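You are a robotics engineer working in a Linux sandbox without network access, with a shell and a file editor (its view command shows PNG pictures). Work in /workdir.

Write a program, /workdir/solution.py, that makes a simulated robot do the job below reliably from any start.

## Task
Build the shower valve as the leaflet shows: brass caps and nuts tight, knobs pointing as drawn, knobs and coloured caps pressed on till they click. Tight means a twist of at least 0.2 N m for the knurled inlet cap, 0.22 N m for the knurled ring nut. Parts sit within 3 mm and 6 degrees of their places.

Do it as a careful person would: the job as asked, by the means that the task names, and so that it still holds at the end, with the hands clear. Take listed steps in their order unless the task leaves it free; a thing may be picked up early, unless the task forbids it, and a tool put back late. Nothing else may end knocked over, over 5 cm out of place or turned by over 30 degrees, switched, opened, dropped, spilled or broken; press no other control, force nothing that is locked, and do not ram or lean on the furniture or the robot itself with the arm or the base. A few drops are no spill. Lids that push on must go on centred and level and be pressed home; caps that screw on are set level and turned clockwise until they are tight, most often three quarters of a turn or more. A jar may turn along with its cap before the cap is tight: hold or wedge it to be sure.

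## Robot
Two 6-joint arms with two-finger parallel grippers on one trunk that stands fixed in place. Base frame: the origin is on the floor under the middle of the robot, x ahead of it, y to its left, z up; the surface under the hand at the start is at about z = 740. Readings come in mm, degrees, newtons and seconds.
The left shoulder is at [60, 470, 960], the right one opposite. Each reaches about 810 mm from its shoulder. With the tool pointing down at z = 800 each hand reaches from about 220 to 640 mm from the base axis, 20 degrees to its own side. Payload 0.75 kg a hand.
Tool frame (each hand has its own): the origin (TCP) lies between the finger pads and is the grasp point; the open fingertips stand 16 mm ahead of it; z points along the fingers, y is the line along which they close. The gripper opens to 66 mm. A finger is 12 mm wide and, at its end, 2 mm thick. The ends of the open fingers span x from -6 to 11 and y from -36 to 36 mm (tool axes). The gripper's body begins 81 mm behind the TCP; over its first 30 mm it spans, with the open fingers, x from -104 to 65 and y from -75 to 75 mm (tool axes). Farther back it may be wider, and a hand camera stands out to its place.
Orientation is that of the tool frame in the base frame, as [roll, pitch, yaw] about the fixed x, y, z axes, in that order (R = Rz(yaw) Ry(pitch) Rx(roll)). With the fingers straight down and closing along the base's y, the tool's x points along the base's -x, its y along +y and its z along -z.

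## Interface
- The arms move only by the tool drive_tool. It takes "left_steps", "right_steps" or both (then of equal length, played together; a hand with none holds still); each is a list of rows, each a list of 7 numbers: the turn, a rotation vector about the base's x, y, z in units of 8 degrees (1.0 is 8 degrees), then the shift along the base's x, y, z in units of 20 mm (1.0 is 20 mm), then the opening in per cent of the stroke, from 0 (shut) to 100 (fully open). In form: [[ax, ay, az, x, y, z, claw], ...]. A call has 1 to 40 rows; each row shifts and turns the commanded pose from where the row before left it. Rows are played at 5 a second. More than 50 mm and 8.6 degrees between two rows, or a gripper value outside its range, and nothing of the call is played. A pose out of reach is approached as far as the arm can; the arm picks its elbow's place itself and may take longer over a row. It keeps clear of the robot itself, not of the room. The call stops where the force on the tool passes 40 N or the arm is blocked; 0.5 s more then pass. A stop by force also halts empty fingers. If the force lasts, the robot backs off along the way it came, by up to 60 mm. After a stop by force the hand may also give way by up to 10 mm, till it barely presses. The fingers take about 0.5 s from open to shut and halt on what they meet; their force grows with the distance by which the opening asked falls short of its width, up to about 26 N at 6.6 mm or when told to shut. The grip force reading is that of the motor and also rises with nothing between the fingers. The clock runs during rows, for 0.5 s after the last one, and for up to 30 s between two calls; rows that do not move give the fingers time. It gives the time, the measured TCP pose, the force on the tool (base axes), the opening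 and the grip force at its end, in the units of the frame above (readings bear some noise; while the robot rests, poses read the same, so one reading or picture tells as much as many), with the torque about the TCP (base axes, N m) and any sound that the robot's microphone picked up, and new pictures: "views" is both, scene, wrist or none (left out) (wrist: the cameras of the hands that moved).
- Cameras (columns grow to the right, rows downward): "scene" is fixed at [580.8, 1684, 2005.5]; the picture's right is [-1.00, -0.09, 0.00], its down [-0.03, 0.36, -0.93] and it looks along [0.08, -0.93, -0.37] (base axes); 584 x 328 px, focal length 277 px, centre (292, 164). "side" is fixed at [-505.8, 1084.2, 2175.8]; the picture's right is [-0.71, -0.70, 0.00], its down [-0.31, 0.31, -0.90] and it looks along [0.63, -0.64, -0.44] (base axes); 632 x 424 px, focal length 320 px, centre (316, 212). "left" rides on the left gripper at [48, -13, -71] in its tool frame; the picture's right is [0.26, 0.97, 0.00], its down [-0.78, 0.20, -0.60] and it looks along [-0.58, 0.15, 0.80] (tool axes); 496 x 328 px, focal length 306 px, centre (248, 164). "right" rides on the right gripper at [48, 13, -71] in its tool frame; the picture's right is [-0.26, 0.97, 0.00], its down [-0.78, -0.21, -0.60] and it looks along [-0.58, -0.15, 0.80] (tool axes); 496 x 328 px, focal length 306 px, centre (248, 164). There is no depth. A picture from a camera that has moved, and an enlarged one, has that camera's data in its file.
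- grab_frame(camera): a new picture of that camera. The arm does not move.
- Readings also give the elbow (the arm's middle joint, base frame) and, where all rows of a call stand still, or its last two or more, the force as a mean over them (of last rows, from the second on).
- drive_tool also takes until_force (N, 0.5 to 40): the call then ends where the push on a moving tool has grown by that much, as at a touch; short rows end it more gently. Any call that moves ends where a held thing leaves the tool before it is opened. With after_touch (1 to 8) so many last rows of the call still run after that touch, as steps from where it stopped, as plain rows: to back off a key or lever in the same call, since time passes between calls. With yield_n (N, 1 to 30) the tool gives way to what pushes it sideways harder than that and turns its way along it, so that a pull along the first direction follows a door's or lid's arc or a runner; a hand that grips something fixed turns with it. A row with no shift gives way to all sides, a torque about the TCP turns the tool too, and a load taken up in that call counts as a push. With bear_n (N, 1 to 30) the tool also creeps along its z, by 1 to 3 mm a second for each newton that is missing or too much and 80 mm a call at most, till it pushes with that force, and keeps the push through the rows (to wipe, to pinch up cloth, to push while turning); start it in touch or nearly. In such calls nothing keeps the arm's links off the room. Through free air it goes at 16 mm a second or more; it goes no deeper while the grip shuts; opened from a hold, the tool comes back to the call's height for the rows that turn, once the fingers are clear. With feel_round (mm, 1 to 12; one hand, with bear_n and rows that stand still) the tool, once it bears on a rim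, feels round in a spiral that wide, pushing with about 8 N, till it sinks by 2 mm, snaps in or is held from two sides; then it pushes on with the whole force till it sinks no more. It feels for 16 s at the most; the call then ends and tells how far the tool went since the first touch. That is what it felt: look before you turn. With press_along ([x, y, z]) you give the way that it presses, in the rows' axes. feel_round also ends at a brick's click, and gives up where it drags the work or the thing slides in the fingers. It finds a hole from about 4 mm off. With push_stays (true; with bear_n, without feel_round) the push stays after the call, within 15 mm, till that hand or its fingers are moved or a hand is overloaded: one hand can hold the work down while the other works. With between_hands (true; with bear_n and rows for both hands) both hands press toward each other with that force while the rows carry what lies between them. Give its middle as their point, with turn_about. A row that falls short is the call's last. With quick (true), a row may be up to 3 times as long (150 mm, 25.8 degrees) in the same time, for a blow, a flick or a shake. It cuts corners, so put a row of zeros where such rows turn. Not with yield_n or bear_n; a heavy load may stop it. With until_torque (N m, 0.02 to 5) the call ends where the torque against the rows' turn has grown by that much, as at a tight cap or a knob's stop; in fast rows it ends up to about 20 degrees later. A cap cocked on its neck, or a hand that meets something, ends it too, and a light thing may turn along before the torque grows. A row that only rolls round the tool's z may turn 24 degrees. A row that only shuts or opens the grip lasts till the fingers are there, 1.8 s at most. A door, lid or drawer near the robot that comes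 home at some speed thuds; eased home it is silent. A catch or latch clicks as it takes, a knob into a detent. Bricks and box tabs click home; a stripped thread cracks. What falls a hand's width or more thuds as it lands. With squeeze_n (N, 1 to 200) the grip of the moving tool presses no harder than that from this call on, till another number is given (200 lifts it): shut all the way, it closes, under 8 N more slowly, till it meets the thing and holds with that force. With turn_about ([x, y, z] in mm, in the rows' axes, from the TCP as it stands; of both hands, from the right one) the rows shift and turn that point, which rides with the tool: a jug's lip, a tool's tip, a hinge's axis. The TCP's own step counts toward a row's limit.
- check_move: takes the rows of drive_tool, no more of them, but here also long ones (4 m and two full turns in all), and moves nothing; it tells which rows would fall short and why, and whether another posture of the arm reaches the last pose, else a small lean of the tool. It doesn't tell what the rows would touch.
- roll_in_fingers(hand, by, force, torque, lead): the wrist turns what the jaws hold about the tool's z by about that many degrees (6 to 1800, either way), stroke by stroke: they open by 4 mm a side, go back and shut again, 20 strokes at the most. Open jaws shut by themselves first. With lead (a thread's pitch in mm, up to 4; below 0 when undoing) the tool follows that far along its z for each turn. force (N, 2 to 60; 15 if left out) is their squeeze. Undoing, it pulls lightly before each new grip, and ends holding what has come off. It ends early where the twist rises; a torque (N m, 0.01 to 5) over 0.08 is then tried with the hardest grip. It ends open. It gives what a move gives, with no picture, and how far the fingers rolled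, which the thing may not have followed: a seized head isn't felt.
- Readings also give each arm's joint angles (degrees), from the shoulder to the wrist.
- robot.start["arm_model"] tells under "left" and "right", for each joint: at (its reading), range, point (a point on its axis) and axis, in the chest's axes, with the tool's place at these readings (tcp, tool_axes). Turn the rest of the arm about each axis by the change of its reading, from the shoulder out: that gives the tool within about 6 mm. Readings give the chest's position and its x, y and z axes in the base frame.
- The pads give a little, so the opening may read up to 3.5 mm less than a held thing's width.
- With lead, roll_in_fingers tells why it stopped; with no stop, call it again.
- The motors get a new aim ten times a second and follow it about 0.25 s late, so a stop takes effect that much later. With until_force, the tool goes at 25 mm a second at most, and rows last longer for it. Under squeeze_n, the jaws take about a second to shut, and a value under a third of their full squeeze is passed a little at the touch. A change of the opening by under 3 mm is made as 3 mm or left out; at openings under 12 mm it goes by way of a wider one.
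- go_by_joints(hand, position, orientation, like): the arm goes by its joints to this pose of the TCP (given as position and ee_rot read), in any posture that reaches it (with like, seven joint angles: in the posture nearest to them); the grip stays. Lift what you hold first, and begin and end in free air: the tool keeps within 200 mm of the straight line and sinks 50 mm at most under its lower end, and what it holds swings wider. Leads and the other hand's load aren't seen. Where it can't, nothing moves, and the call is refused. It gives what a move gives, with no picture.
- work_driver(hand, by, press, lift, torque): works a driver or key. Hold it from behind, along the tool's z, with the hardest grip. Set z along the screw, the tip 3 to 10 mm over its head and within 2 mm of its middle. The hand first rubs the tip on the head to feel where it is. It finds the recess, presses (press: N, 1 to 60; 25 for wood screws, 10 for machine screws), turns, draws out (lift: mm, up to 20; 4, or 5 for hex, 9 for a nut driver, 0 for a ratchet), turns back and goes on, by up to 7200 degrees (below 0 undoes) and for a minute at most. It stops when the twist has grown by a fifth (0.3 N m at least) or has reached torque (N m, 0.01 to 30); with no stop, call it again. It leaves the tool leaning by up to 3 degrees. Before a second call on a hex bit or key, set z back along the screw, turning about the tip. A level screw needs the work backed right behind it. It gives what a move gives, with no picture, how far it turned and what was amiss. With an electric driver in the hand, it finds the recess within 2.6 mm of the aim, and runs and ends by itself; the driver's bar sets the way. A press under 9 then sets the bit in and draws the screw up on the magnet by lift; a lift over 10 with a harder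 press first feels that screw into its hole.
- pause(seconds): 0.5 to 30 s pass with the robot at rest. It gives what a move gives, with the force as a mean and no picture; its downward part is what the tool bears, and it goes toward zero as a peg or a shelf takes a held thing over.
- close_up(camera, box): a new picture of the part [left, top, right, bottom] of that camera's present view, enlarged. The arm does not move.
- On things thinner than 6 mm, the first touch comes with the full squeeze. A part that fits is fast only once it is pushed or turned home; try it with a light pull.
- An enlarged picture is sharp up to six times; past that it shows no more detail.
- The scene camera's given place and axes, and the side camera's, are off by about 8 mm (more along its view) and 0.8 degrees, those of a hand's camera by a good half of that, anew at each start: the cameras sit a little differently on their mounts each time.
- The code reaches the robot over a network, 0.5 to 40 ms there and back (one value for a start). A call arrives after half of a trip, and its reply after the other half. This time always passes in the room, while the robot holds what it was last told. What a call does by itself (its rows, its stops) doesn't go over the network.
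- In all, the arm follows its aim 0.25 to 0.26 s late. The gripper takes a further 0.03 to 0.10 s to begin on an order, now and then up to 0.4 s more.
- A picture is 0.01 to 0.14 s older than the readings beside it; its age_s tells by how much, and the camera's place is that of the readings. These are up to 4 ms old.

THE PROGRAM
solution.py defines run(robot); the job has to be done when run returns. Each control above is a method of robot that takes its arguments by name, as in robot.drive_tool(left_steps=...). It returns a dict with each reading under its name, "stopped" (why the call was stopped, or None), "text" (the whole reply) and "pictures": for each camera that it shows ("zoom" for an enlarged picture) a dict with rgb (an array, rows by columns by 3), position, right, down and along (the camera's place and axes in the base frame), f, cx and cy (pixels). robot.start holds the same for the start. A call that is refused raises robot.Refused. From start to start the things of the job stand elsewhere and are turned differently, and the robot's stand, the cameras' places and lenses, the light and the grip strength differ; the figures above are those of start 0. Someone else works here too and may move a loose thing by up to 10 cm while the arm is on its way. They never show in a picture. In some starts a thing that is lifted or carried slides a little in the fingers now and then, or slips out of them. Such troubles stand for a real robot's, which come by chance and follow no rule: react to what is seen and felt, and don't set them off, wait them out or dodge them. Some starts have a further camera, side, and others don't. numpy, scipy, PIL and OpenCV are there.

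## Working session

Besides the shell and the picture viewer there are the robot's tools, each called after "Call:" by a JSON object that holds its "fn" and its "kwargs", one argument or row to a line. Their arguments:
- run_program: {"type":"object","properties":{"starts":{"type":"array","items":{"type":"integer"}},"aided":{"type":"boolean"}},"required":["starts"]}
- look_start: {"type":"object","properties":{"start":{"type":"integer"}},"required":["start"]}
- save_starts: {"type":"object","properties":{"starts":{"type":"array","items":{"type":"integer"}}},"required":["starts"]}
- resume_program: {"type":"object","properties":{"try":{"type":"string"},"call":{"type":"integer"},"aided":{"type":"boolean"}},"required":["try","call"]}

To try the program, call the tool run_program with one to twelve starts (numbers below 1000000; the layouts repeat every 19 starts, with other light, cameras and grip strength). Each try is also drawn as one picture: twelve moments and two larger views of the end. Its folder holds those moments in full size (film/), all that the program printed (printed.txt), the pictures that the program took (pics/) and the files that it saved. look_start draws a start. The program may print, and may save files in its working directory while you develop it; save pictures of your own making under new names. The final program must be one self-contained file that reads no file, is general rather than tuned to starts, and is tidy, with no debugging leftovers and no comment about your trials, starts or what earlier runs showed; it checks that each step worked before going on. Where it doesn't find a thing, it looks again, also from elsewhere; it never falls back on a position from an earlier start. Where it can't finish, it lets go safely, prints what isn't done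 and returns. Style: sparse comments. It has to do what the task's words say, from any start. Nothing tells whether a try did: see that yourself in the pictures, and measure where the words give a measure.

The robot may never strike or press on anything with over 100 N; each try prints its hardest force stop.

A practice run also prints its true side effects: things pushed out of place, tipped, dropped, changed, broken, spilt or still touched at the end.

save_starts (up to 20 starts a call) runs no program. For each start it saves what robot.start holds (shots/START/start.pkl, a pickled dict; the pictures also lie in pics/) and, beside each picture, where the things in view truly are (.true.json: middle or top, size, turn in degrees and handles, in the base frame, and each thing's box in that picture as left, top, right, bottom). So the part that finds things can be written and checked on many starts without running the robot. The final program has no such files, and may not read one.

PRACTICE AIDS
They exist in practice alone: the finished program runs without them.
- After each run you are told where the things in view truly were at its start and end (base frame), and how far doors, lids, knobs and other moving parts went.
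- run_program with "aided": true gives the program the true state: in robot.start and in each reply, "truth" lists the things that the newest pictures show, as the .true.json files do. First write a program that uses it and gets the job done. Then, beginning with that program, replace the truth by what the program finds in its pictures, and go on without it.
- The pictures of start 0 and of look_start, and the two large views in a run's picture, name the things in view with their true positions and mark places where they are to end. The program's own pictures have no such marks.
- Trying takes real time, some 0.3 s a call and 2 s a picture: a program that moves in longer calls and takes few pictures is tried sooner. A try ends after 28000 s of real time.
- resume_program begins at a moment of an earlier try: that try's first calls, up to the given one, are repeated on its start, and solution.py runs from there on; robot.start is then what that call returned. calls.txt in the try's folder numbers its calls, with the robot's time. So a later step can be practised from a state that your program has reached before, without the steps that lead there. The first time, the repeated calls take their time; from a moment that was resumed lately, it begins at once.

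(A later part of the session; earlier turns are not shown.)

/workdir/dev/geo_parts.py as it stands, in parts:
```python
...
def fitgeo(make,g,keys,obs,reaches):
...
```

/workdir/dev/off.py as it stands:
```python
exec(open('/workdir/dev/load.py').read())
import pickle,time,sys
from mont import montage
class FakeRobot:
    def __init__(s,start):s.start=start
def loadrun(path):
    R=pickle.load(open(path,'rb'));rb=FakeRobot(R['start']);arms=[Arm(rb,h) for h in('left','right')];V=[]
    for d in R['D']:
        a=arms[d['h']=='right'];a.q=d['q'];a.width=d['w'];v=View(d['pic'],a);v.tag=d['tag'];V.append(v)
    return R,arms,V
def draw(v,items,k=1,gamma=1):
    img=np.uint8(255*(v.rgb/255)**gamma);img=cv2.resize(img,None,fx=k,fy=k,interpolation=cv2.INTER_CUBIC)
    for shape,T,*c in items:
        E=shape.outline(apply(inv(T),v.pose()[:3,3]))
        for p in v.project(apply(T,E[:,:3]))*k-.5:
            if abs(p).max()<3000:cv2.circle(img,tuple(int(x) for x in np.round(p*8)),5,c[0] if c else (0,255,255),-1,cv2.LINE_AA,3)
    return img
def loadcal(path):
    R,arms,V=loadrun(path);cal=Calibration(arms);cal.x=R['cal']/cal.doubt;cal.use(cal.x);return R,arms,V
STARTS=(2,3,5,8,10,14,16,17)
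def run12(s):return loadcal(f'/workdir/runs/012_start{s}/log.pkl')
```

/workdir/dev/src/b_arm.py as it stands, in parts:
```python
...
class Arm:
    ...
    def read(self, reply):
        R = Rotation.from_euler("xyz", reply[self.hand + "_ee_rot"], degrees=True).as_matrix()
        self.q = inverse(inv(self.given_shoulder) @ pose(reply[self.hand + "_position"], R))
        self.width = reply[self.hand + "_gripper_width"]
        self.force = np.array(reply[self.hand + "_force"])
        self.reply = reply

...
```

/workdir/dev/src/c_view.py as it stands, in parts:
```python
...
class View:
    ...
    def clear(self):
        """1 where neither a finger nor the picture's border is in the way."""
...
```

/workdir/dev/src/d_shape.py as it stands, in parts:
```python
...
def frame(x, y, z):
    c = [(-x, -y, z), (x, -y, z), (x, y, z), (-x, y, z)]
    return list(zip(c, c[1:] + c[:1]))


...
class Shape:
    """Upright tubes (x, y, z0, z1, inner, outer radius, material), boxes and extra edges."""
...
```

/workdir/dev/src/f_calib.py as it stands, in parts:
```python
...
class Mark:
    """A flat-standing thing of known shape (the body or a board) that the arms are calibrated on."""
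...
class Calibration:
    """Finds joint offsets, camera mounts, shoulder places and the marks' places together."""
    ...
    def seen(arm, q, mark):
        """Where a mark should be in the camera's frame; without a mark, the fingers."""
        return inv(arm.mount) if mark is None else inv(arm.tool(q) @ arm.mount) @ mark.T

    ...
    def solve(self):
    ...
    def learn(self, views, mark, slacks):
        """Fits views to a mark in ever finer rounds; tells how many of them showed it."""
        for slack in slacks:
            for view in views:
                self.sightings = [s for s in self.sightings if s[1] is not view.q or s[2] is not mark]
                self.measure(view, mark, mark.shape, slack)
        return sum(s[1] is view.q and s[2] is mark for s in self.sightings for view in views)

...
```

View /tmp/m.png

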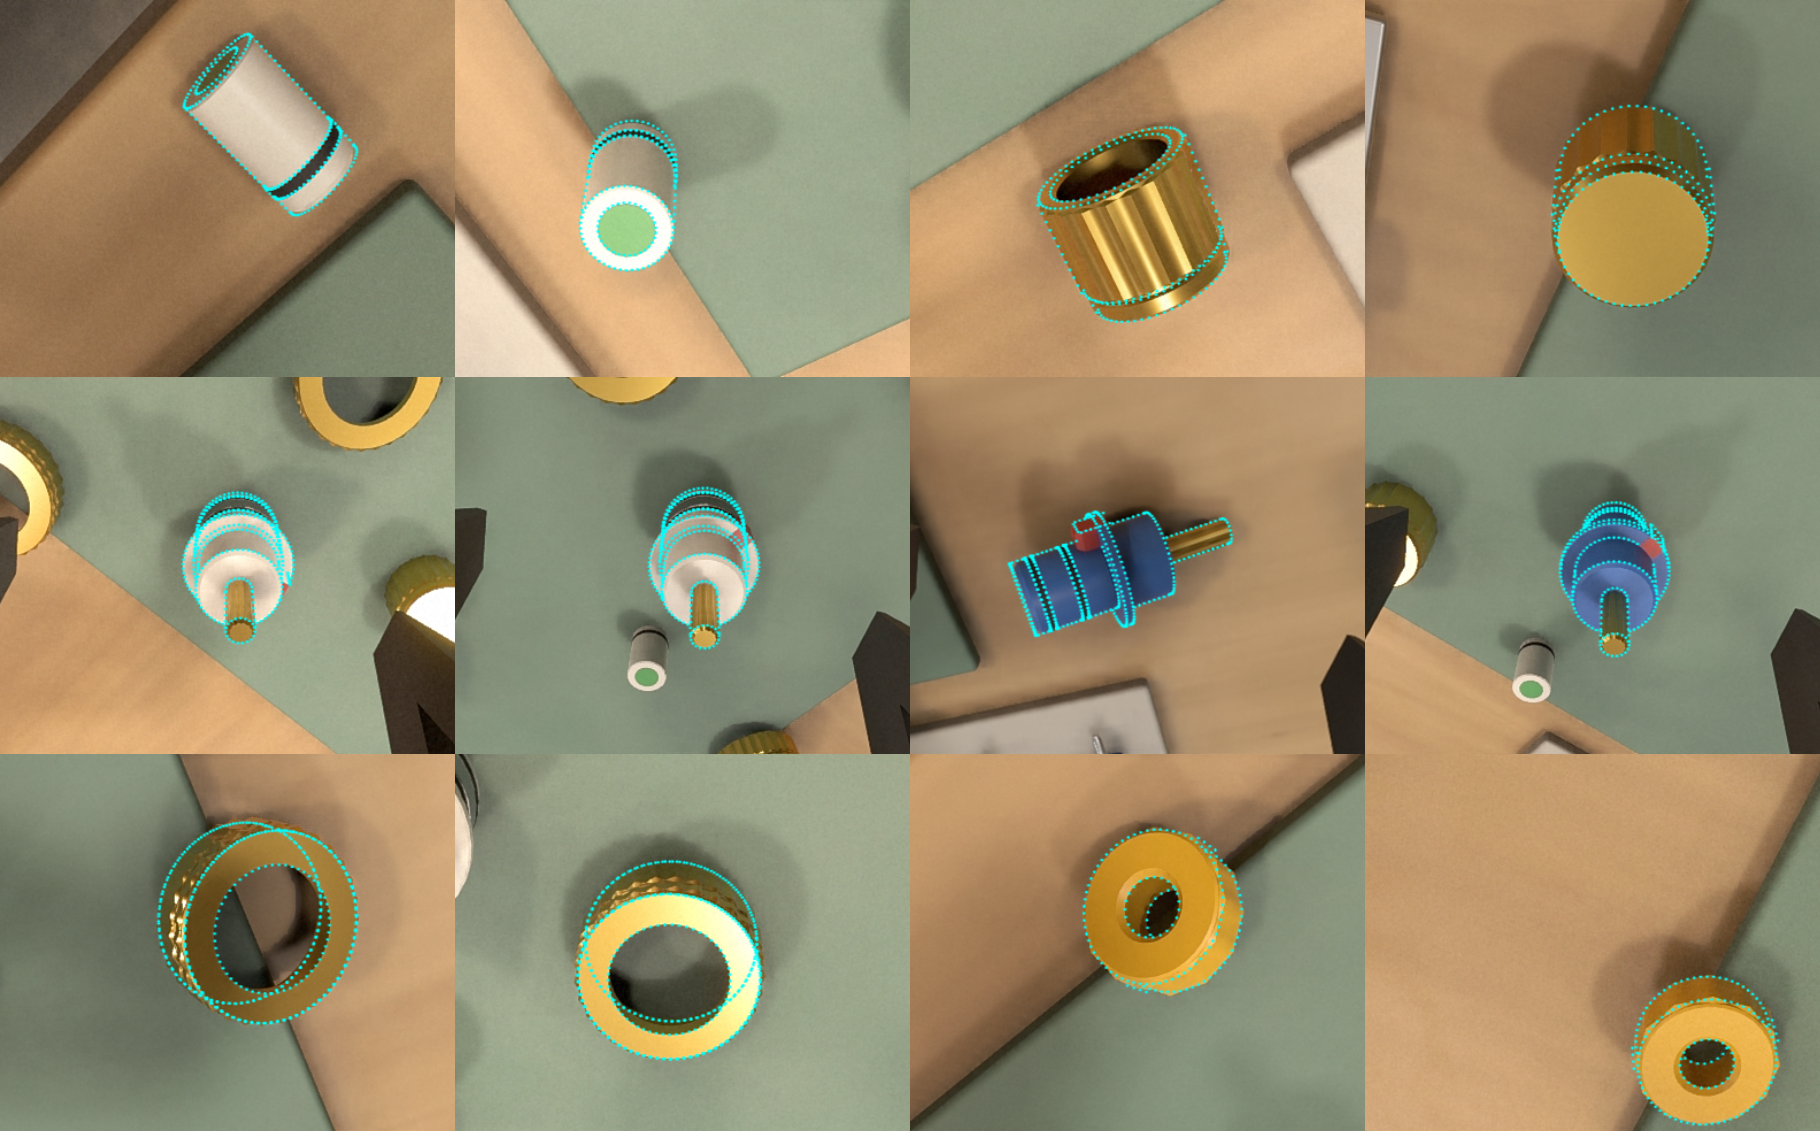

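```bash
cd /workdir/dev; cat > geo_body2.py <<'E'
exec(open('/workdir/dev/geo_parts.py').read().split("if __name__=='__main__'")[0])
def mk(g):
    tubes=[]
    for side,bore,dot in((-1,g['rT'],RED),(1,g['rF'],BLUE)):
        tubes+=[(side*g['sx'],0,g['zb'],g['zs'],bore,g['rs'],BRASS),(side*g['sx'],0,g['bz'],g['zb'],bore,g['rb'],BRASS),(side*g['ix'],0,g['izb'],g['iz'],g['iri'],g['iro'],BRASS),(side*g['ix'],0,8,g['izb'],g['iri'],g['irb'],BRASS),
          (side*g['pnx'],0,g['bz'],g['pz'],0,g['pr'],BRASS),(0,side*g['pny'],g['bz'],g['pz'],0,g['pr'],BRASS),(side*g['dx'],g['dy'],5,5.2,0,g['dr'],dot)]
    boxes=[((-125,-45,0),(125,45,5),GREY),((-75,-26,5),(75,26,g['bz']),BRASS),((-125,-10,8),(125,10,24),BRASS),((28,0,9),(48,54,29),BRASS)]
    return Shape(tubes,boxes,frame(g['px'],g['py'],g['fz']),spacing=3,bevel=g['bv'])
g=dict(rT=14.5,rF=11.6,sx=38,zb=50.8,zs=60,rs=17,bz=35,rb=19.75,ix=102,izb=26,iz=40,iri=7.6,iro=10,irb=13.3,pnx=69,pny=20,pz=48.2,pr=3.2,dx=90,dy=-32,dr=5.8,px=124.6,py=44.6,fz=4.8,bv=.3)
obs=[];bo=[];SS=[]
for s in STARTS:
    R,arms,V=run12(s);A=[[v for v in V if v.tag=='survey' and v.arm is a] for a in arms];SS.append((R,arms,A))
    for k in(0,1):
        obs+=[[[v],R['body']] for v in A[k][-15:-10]];bo+=[[[v],R['boards'][k]] for v in A[k][-10:]]
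if len(sys.argv)<2:
    m=fitgeo(mk,g,[k for k in g if k not in('sx','ix','bv','zs')],obs[::2],[1.5,1.2,1,1,.8,.8,.8,.8]);print({a:round(b,2) for a,b in g.items()},np.median(m))
    BODY_SHAPE=mk(g)
    for o in obs:o[0][0].cache.clear()
Hs=np.zeros((3,3));gs=np.zeros(3)
for R,arms,A in SS:
    cal=Calibration(arms);cal.x=R['cal']/cal.doubt;cal.use(cal.x);body=cal.add(Mark(BODY_SHAPE,R['body']));bs=[cal.add(Mark(MAT_SHAPE,T)) for T in R['boards']];cal.cover*=1e-6
    keep=cal.solve;cal.solve=lambda:None
    for k in(0,1):
        cal.learn(A[k][-15:-10],body,(.5,));cal.learn(A[k][-10:],bs[k],(.5,))
        for v in A[k]:v.cache.clear()
    n=len(cal.x);H=np.diag(np.r_[np.ones(n),0,0,0]);gg=np.r_[-cal.x,0,0,0]
    for a,q,m,c,T,info,J in cal.sightings:
        r=gap(T,c@cal.seen(a,q,m));e=np.zeros((6,3));e[:3,int(m is not body)]=-(T[:3,3]-c[:3,3])*.01;e[2,2]=m is not body
        J=np.c_[J,e];w=J.T@info/(1+r@info@r/16);H+=w@J;gg+=w@r
    C=H[n:,:n]@np.linalg.inv(H[:n,:n]);h=H[n:,n:]-C@H[:n,n:];y=gg[n:]-C@gg[:n];Hs+=h;gs+=y
    print(np.linalg.solve(h[:2,:2],y[:2]),np.mean([(r:=gap(T,c@cal.seen(a,q,m)))@i@r for a,q,m,c,T,i,J in cal.sightings]))
print('true size larger by % (body, board), board dz',np.linalg.solve(Hs,gs),np.sqrt(np.diag(np.linalg.inv(Hs))),np.linalg.solve(Hs[:2,:2],gs[:2]))
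gb=dict(x=135,y=125)
m=fitgeo(lambda g:Shape(boxes=[((-135,-125,0),(135,125,7),MAT)],lines=frame(g['x'],g['y'],8),spacing=6),gb,['x'],bo[::3],[1.5,1,1,1]);print(gb)
E
export OPENBLAS_NUM_THREADS=1; time python3 geo_body2.py
```

```text
{'rT': 14.71, 'rF': 11.72, 'sx': 38, 'zb': 50.31, 'zs': 60, 'rs': 17.52, 'bz': 34.18, 'rb': 20.11, 'ix': 102, 'izb': 25.75, 'iz': 39.5, 'iri': 7.28, 'iro': 10.22, 'irb': 13.55, 'pnx': 69.02, 'pny': 20.02, 'pz': 47.92, 'pr': 3.3, 'dx': 89.97, 'dy': -32.02, 'dr': 5.74, 'px': 124.4, 'py': 44.59, 'fz': 4.72, 'bv': 0.3} 0.5266063579300133
[0.49 0.03] 3.257750840470183
[ 0.45 -0.04] 3.1537811550597983
[ 0.33 -0.04] 2.9156179210716977
[0.4  0.04] 3.105205471598869
[0.64 0.11] 4.158869591587201
[ 0.39 -0.08] 3.1114306093938255
[ 0.31 -0.1 ] 2.9737212926747754
[0.4  0.09] 5.519860585714574
true size larger by % (body, board), board dz [ 0.2   0.04 -0.83] [0.1  0.04 0.27] [ 0.42 -0.  ]
{'x': 135.03220371908307, 'y': 125}
real	0m23.806s
user	0m23.770s
sys	0m0.276s
```

```bash
cd /workdir; ls -la dev dev/src runs; wc -l dev/src/*.py
```

```text
dev:
total 88
drwxr-xr-x 4 agent agent 4096 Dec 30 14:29 .
drwxr-xr-x 7 agent agent 4096 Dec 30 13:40 ..
drwxr-xr-x 2 agent agent 4096 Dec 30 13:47 __pycache__
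-rw-r--r-- 1 agent agent 4488 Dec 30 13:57 fit.py
-rw-r--r-- 1 agent agent 5594 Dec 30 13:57 geo_body.py
-rw-r--r-- 1 agent agent 2707 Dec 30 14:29 geo_body2.py
-rw-r--r-- 1 agent agent 2819 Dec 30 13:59 geo_finger.py
-rw-r--r-- 1 agent agent 6336 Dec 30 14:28 geo_parts.py
-rw-r--r-- 1 agent agent  973 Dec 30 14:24 hooks.py
-rw-r--r-- 1 agent agent 1173 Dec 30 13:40 kin.py
-rw-r--r-- 1 agent agent 1181 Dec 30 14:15 layouts.py
-rw-r--r-- 1 agent agent 3137 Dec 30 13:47 lib0.py
-rw-r--r-- 1 agent agent  247 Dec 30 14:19 load.py
-rw-r--r-- 1 agent agent 1219 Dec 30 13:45 mont.py
-rw-r--r-- 1 agent agent 1056 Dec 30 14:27 off.py
-rw-r--r-- 1 agent agent 1607 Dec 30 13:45 sfm0.py
-rw-r--r-- 1 agent agent 3119 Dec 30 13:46 sfm1.py
drwxr-xr-x 2 agent agent 4096 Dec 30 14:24 src
-rw-r--r-- 1 agent agent 1972 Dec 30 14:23 t_cal.py

dev/src:
total 64
drwxr-xr-x 2 agent agent  4096 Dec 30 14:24 .
drwxr-xr-x 4 agent agent  4096 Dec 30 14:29 ..
-rw-r--r-- 1 agent agent  3398 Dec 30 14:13 a_kin.py
-rw-r--r-- 1 agent agent  8251 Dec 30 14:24 b_arm.py
-rw-r--r-- 1 agent agent  5659 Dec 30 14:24 c_view.py
-rw-r--r-- 1 agent agent 12804 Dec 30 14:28 d_shape.py
-rw-r--r-- 1 agent agent  1006 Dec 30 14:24 e_things.py
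-rw-r--r-- 1 agent agent  5366 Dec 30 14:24 f_calib.py
-rw-r--r-- 1 agent agent  3881 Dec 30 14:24 g_bench.py

runs:
total 88
drwxr-xr-x 22 agent agent 4096 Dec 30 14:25 .
drwxr-xr-x  7 agent agent 4096 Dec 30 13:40 ..
drwxr-xr-x  4 agent agent 4096 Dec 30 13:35 002_start0
drwxr-xr-x  4 agent agent 4096 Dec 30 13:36 003_start0
drwxr-xr-x  4 agent agent 4096 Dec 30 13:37 004_start0
drwxr-xr-x  4 agent agent 4096 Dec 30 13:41 005_start0
drwxr-xr-x  4 agent agent 4096 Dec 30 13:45 006_start0
drwxr-xr-x  4 agent agent 4096 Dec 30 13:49 007_start0
drwxr-xr-x  4 agent agent 4096 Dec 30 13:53 008_start13
drwxr-xr-x  4 agent agent 4096 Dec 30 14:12 009_start13
drwxr-xr-x  4 agent agent 4096 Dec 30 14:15 010_start13
drwxr-xr-x  4 agent agent 4096 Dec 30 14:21 011_start0
drwxr-xr-x  4 agent agent 4096 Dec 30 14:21 011_start14
drwxr-xr-x  4 agent agent 4096 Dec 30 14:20 011_start8
drwxr-xr-x  4 agent agent 4096 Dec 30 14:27 012_start10
drwxr-xr-x  4 agent agent 4096 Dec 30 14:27 012_start14
drwxr-xr-x  4 agent agent 4096 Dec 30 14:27 012_start16
drwxr-xr-x  4 agent agent 4096 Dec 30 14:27 012_start17
drwxr-xr-x  4 agent agent 4096 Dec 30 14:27 012_start2
drwxr-xr-x  4 agent agent 4096 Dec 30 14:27 012_start3
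drwxr-xr-x  4 agent agent 4096 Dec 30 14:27 012_start5
drwxr-xr-x  4 agent agent 4096 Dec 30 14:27 012_start8
  120 dev/src/a_kin.py
  177 dev/src/b_arm.py
  121 dev/src/c_view.py
  273 dev/src/d_shape.py
   22 dev/src/e_things.py
  115 dev/src/f_calib.py
   73 dev/src/g_bench.py
  901 total
```

```bash
cd /workdir/dev/src; cat a_kin.py b_arm.py
```

```text
"""Builds the shower valve with both arms, guided by the two hand cameras."""
import cv2
import numpy as np
from scipy.optimize import least_squares
from scipy.spatial.transform import Rotation

# ---------------------------------------------------------------- geometry

X, Y, Z = np.eye(3)
DOWN = np.diag([-1.0, 1.0, -1.0])
DEG = np.pi / 180
norm = np.linalg.norm


def unit(v):
    return v / (norm(v, axis=-1, keepdims=True) + 1e-12)


def rot(v):
    return Rotation.from_rotvec(v).as_matrix()


def rotvec(R):
    return Rotation.from_matrix(R).as_rotvec()


def wrap(a):
    return (a + np.pi) % (2 * np.pi) - np.pi


def angle(a, b):
    return np.arccos(np.clip(unit(a) @ unit(b), -1, 1))


def heading(v):
    return np.arctan2(v[1], v[0])


def swing(a, b):
    """The shortest turn that takes direction a to direction b."""
    axis = np.cross(a, b)
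    return rot(unit(axis if norm(axis) > 1e-9 else np.cross(a, X + 0.1 * Y)) * angle(a, b))


def pose(p=(0, 0, 0), R=None):
    T = np.eye(4)
    T[:3, 3] = p
    if R is not None:
        T[:3, :3] = R
    return T


def inv(T):
    return pose(-T[:3, :3].T @ T[:3, 3], T[:3, :3].T)


def apply(T, P):
    return np.asarray(P, float) @ T[:3, :3].T + T[:3, 3]


def nudge(T, d):
    """T shifted by d[:3] and turned about its own origin by d[3:], in the outer axes."""
    return pose(T[:3, 3] + d[:3], rot(d[3:]) @ T[:3, :3])


def gap(A, B):
    """The nudge that takes B to A."""
    return np.r_[A[:3, 3] - B[:3, 3], rotvec(A[:3, :3] @ B[:3, :3].T)]


def raised(T, dz):
    return pose((0, 0, dz)) @ T


def spun(a):
    return pose(R=rot(a * Z))


# -------------------------------------------------------------- kinematics

UPPER, CRANK, FORE, HAND = 305.85, np.arctan2(60, 300), 300.0, 199.8
FLANGE = np.array([[0.0, 0, 1], [0, 1, 0], [-1, 0, 0]])
LOW = np.array([-120, -60, 30, -110, 16, -168]) * DEG
HIGH = np.array([120, 67, 165, 110, 120, 168]) * DEG


def axis_turn(k, a):
    R = np.eye(3)
    i, j = (k + 1) % 3, (k + 2) % 3
    R[i, i] = R[j, j] = np.cos(a)
    R[j, i], R[i, j] = np.sin(a), -np.sin(a)
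    return R


def forward(q):
    """The tool's pose, counted from the shoulder."""
    R = axis_turn(2, q[0])
    a, b = q[1] + CRANK, q[1] + q[2]
    wrist = R @ (UPPER * np.sin(a) + FORE * np.sin(b), 0, UPPER * np.cos(a) + FORE * np.cos(b))
    R = R @ axis_turn(1, b - np.pi / 2) @ axis_turn(0, q[3]) @ axis_turn(1, q[4])
    R = R @ axis_turn(0, q[5]) @ FLANGE
    return pose(wrist + HAND * R[:, 2], R)


def inverse(T):
    """Joint angles for a pose counted from the shoulder; a straight elbow if it is too far."""
    w = T[:3, 3] - HAND * T[:3, 2]
    bend = np.arccos(np.clip((w @ w - UPPER ** 2 - FORE ** 2) / (2 * UPPER * FORE), -1, 1))
    lift = np.arctan2(norm(w[:2]), w[2]) - np.arctan2(FORE * np.sin(bend), UPPER + FORE * np.cos(bend))
    R = axis_turn(2, heading(w)) @ axis_turn(1, lift + bend - np.pi / 2)
    R = R.T @ T[:3, :3] @ FLANGE.T
    return np.array([heading(w), lift - CRANK, bend + CRANK, np.arctan2(R[1, 0], -R[2, 0]),
                     np.arccos(np.clip(R[0, 0], -1, 1)), np.arctan2(R[0, 1], R[0, 2])])


def leverage(q):
    """How far the arm's weight pulls on each joint, in half metres."""
    hand = 0.2 * np.sin(q[1] + q[2] + q[4] * np.cos(q[3]))
    fore = 0.6 * np.sin(q[1] + q[2]) + hand
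    return np.array([0, 0.75 * np.sin(q[1] + CRANK) + fore, fore, 0, hand, 0])

# ------------------------------------------------------------------ motion

TIP = 16.0
STROKE = 66.0
SAG = np.array([0, 1.36, 0.54, 0, 0.3, 0]) * DEG
JITTER = np.array([0.05, 0.14, 0.13, 0.09, 0.11, 0.11]) * DEG


class Trouble(Exception):
    """A step did not work out; it may be tried again."""


def between(A, B, t):
    return nudge(A, t * gap(B, A))


def eased(n):
    """Fractions of a way for n full rows and two shorter ones at its end."""
    steps = np.r_[np.ones(n), 0.55, 0.2] if n > 1 else np.ones(1)
    return np.cumsum(steps) / steps.sum()


class Arm:
    """One arm. Poses are true ones: readings corrected by the measured joint offsets."""

    def __init__(self, robot, hand):
        self.robot, self.hand = robot, hand
        self.side = 1 if hand == "left" else -1
        start = robot.start
        self.shoulder = pose(np.add(start["chest position"], start["arm_model"][hand]["point"][1]))
        self.given_shoulder = self.shoulder
        self.offset = np.zeros(6)
        self.droop = np.zeros(6)
        self.friction = 1.0
        self.claw = 100.0
        self.read(start)
        picture = start["pictures"][hand]
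        axes = np.transpose([picture["right"], picture["down"], picture["along"]])
        self.mount = inv(self.tool()) @ pose(picture["position"], rot(rotvec(axes)))
        self.given_mount = self.mount
        self.aim = self.q - SAG * leverage(self.q)

    def read(self, reply):
        R = Rotation.from_euler("xyz", reply[self.hand + "_ee_rot"], degrees=True).as_matrix()
        self.q = inverse(inv(self.given_shoulder) @ pose(reply[self.hand + "_position"], R))
        self.width = reply[self.hand + "_gripper_width"]
        self.force = np.array(reply[self.hand + "_force"])
        self.reply = reply

    def tool(self, q=None):
        q = self.q if q is None else q
        return self.shoulder @ forward(q + self.offset + self.droop * leverage(q))

    def joints(self, T):
        q = inverse(inv(self.shoulder) @ T) - self.offset
        return q - self.droop * leverage(q)

    def margin(self, T):
        """How far the pose lies inside the joints' ranges; below zero it is out of reach."""
        q = self.joints(T)
        return min((q - LOW).min(), (HIGH - q).min())

    def band(self, q):
        """How far a joint's aim has to lead before friction lets it move."""
        return np.array([0.16, self.friction * (0.57 + 0.64 * leverage(q)[1]), 0.22, 0.1, 0.2, 0.13]) * DEG

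    def lead(self):
        return self.aim + SAG * leverage(self.q) - self.q

    def resync(self):
        band = self.band(self.q)
        self.aim += np.clip(self.lead(), -band, band) - self.lead()

    def drive(self, path, hold=0, touching=False, **options):
        """Plays one row for each set of joint angles, with sag and friction made up for."""
        at, lead, aim, rows = self.q.copy(), self.lead(), self.aim, []
        for q in path:
            moves = np.abs(q - at) > 0.03 * DEG
            lead = np.where(moves, np.sign(q - at) * self.band(q), lead)
            at = np.where(moves, q, at)
            goal = at + lead - SAG * leverage(at)
            d = gap(forward(goal), forward(aim))
            n = int(max(norm(d[:3]) / 49, norm(d[3:]) / (8.5 * DEG))) + 1
            rows += [[*d[3:] / n / (8 * DEG), *d[:3] / n / 20, self.claw]] * n
            aim = goal
        rows += [[0.0] * 6 + [self.claw]] * hold
        for i in range(0, len(rows), 40):
            steps = [[float(v) for v in row] for row in rows[i:i + 40]]
            self.read(self.robot.drive_tool(**{self.hand + "_steps": steps}, **options))
            if self.reply["stopped"]:
                break
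        self.aim = aim
        if self.reply["stopped"] or not touching:
            self.resync()
        return self.reply

    def line(self, T, step=12.0, **options):
        here = self.tool()
        d = gap(T, here)
        n = int(max(norm(d[:3]) / step, norm(d[3:]) / (6 * DEG))) + 1
        return self.drive([self.joints(between(here, T, t)) for t in eased(n)], **options)

    def settle(self, T, within=0.7, tries=5):
        """Closes in on a pose, moving only those joints that are worth their jitter."""
        weight = np.array([1, 1, 0.45, 45, 45, 25])
        for _ in range(tries):
            here = self.tool()
            error = weight * gap(T, here)
            if norm(error) < within:
                break
            J = np.array([weight * gap(self.tool(self.q + d), here) for d in np.eye(6) * 1e-4]).T * 1e4
            best = (np.inf, None)
            for mask in range(1, 64):
                use = [j for j in range(6) if mask >> j & 1]
                step = np.zeros(6)
                step[use] = np.linalg.lstsq(J[:, use], error, rcond=None)[0]
                cost = norm(J @ step - error) ** 2 + norm(J[:, use] * JITTER[use]) ** 2
                best = min(best, (cost, step), key=lambda b: b[0])
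            self.drive([self.q + best[1]])
        return norm(weight * gap(T, self.tool()))

    def grip(self, width, squeeze=200):
        self.claw = float(np.clip(100 * width / STROKE, 0, 100))
        self.drive([], hold=1, touching=True, squeeze_n=squeeze)
        return self.width

    def travel(self, T, floor=None):
        """Goes up to the floor height, over by the joints, and down to the pose."""
        here = self.tool()
        floor = min(here[2, 3], T[2, 3]) if floor is None else floor
        ends = [raised(P, max(0, floor - P[2, 3])) for P in (here, T)]
        a, b = (np.clip(self.joints(P), LOW, HIGH) for P in ends)
        over = [self.tool(a + t * (b - a)) for t in np.linspace(0, 1, 30)]
        over = [raised(P, max(0, floor - P[2, 3])) for P in over]
        up = [between(here, ends[0], t) for t in np.linspace(0, 1, 6)]
        down = [between(ends[1], T, t) for t in np.linspace(0, 1, 6)]
        poses = up + over + down
        qs = np.clip([self.joints(P) for P in poses], LOW, HIGH)
        steps = np.array([gap(B, A) for A, B in zip(poses, poses[1:])])
        pace = np.where((np.arange(len(steps)) < 5) | (np.arange(len(steps)) > 35), 20, 42)
        cost = np.maximum(norm(steps[:, :3], axis=1) / pace, norm(steps[:, 3:], axis=1) / (7.8 * DEG))
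        cost = np.r_[0, np.cumsum(cost + 1e-9)]
        at = eased(int(cost[-1] + 0.3) + 1) * cost[-1]
        self.drive(np.transpose([np.interp(at, cost, q) for q in qs.T]))
        if self.reply["stopped"]:
            raise Trouble(f"the {self.hand} arm was stopped on its way: {self.reply['stopped']}")

    def outward(self, point):
        return heading(point - self.shoulder[:3, 3])

    def picture(self, point=None, span=None):
        """A new view; with a point, an enlarged one of about span mm round it."""
        if point is None:
            return View(self.robot.grab_frame(camera=self.hand)["pictures"][self.hand], self)
        lens = self.robot.start["pictures"][self.hand]
        P = apply(inv(self.tool() @ self.mount), point)
        size = SIZE * np.clip(lens["f"] * span / P[2] / SIZE[1], 0.2, 1)
        corner = np.clip((lens["cx"], lens["cy"]) + lens["f"] * P[:2] / P[2] - size / 2, 0, SIZE - size)
        box = [float(v) for v in (*corner, *(corner + size))]
        return View(self.robot.close_up(camera=self.hand, box=box)["pictures"]["zoom"], self)

    def viewpoint(self, point, distance, turn=0, pitch=0, roll=0, floor=890):
        """A reachable pose that shows the point just ahead of the fingers, near the given angles."""
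        sight = apply(self.mount, distance * unit(np.array([0, -0.2, 1])))
        options = [(abs(a) + 1.5 * abs(b) + 1.5 * abs(c), turn + a, pitch + b, roll + c)
                   for a in range(-120, 121, 20) for b in (0, -10, 10, 20, 30, 45) for c in (0, -15, 15, -30, 30)]
        for _, a, b, c in sorted(options):
            R = rot((self.outward(point) + a * DEG) * Z) @ rot(-b * DEG * Y) @ rot(c * DEG * X) @ DOWN
            T = pose(point - R @ sight, R)
            T = raised(T, max(0, floor - T[2, 3]))
            if max(abs(b), abs(c)) <= 35 and self.margin(T) > 3 * DEG:
                return T
        raise Trouble(f"the {self.hand} camera can't get a view of {np.round(point)}")

    def park(self):
        self.travel(self.shoulder @ pose((260, 0, 20), DOWN), 930)
```

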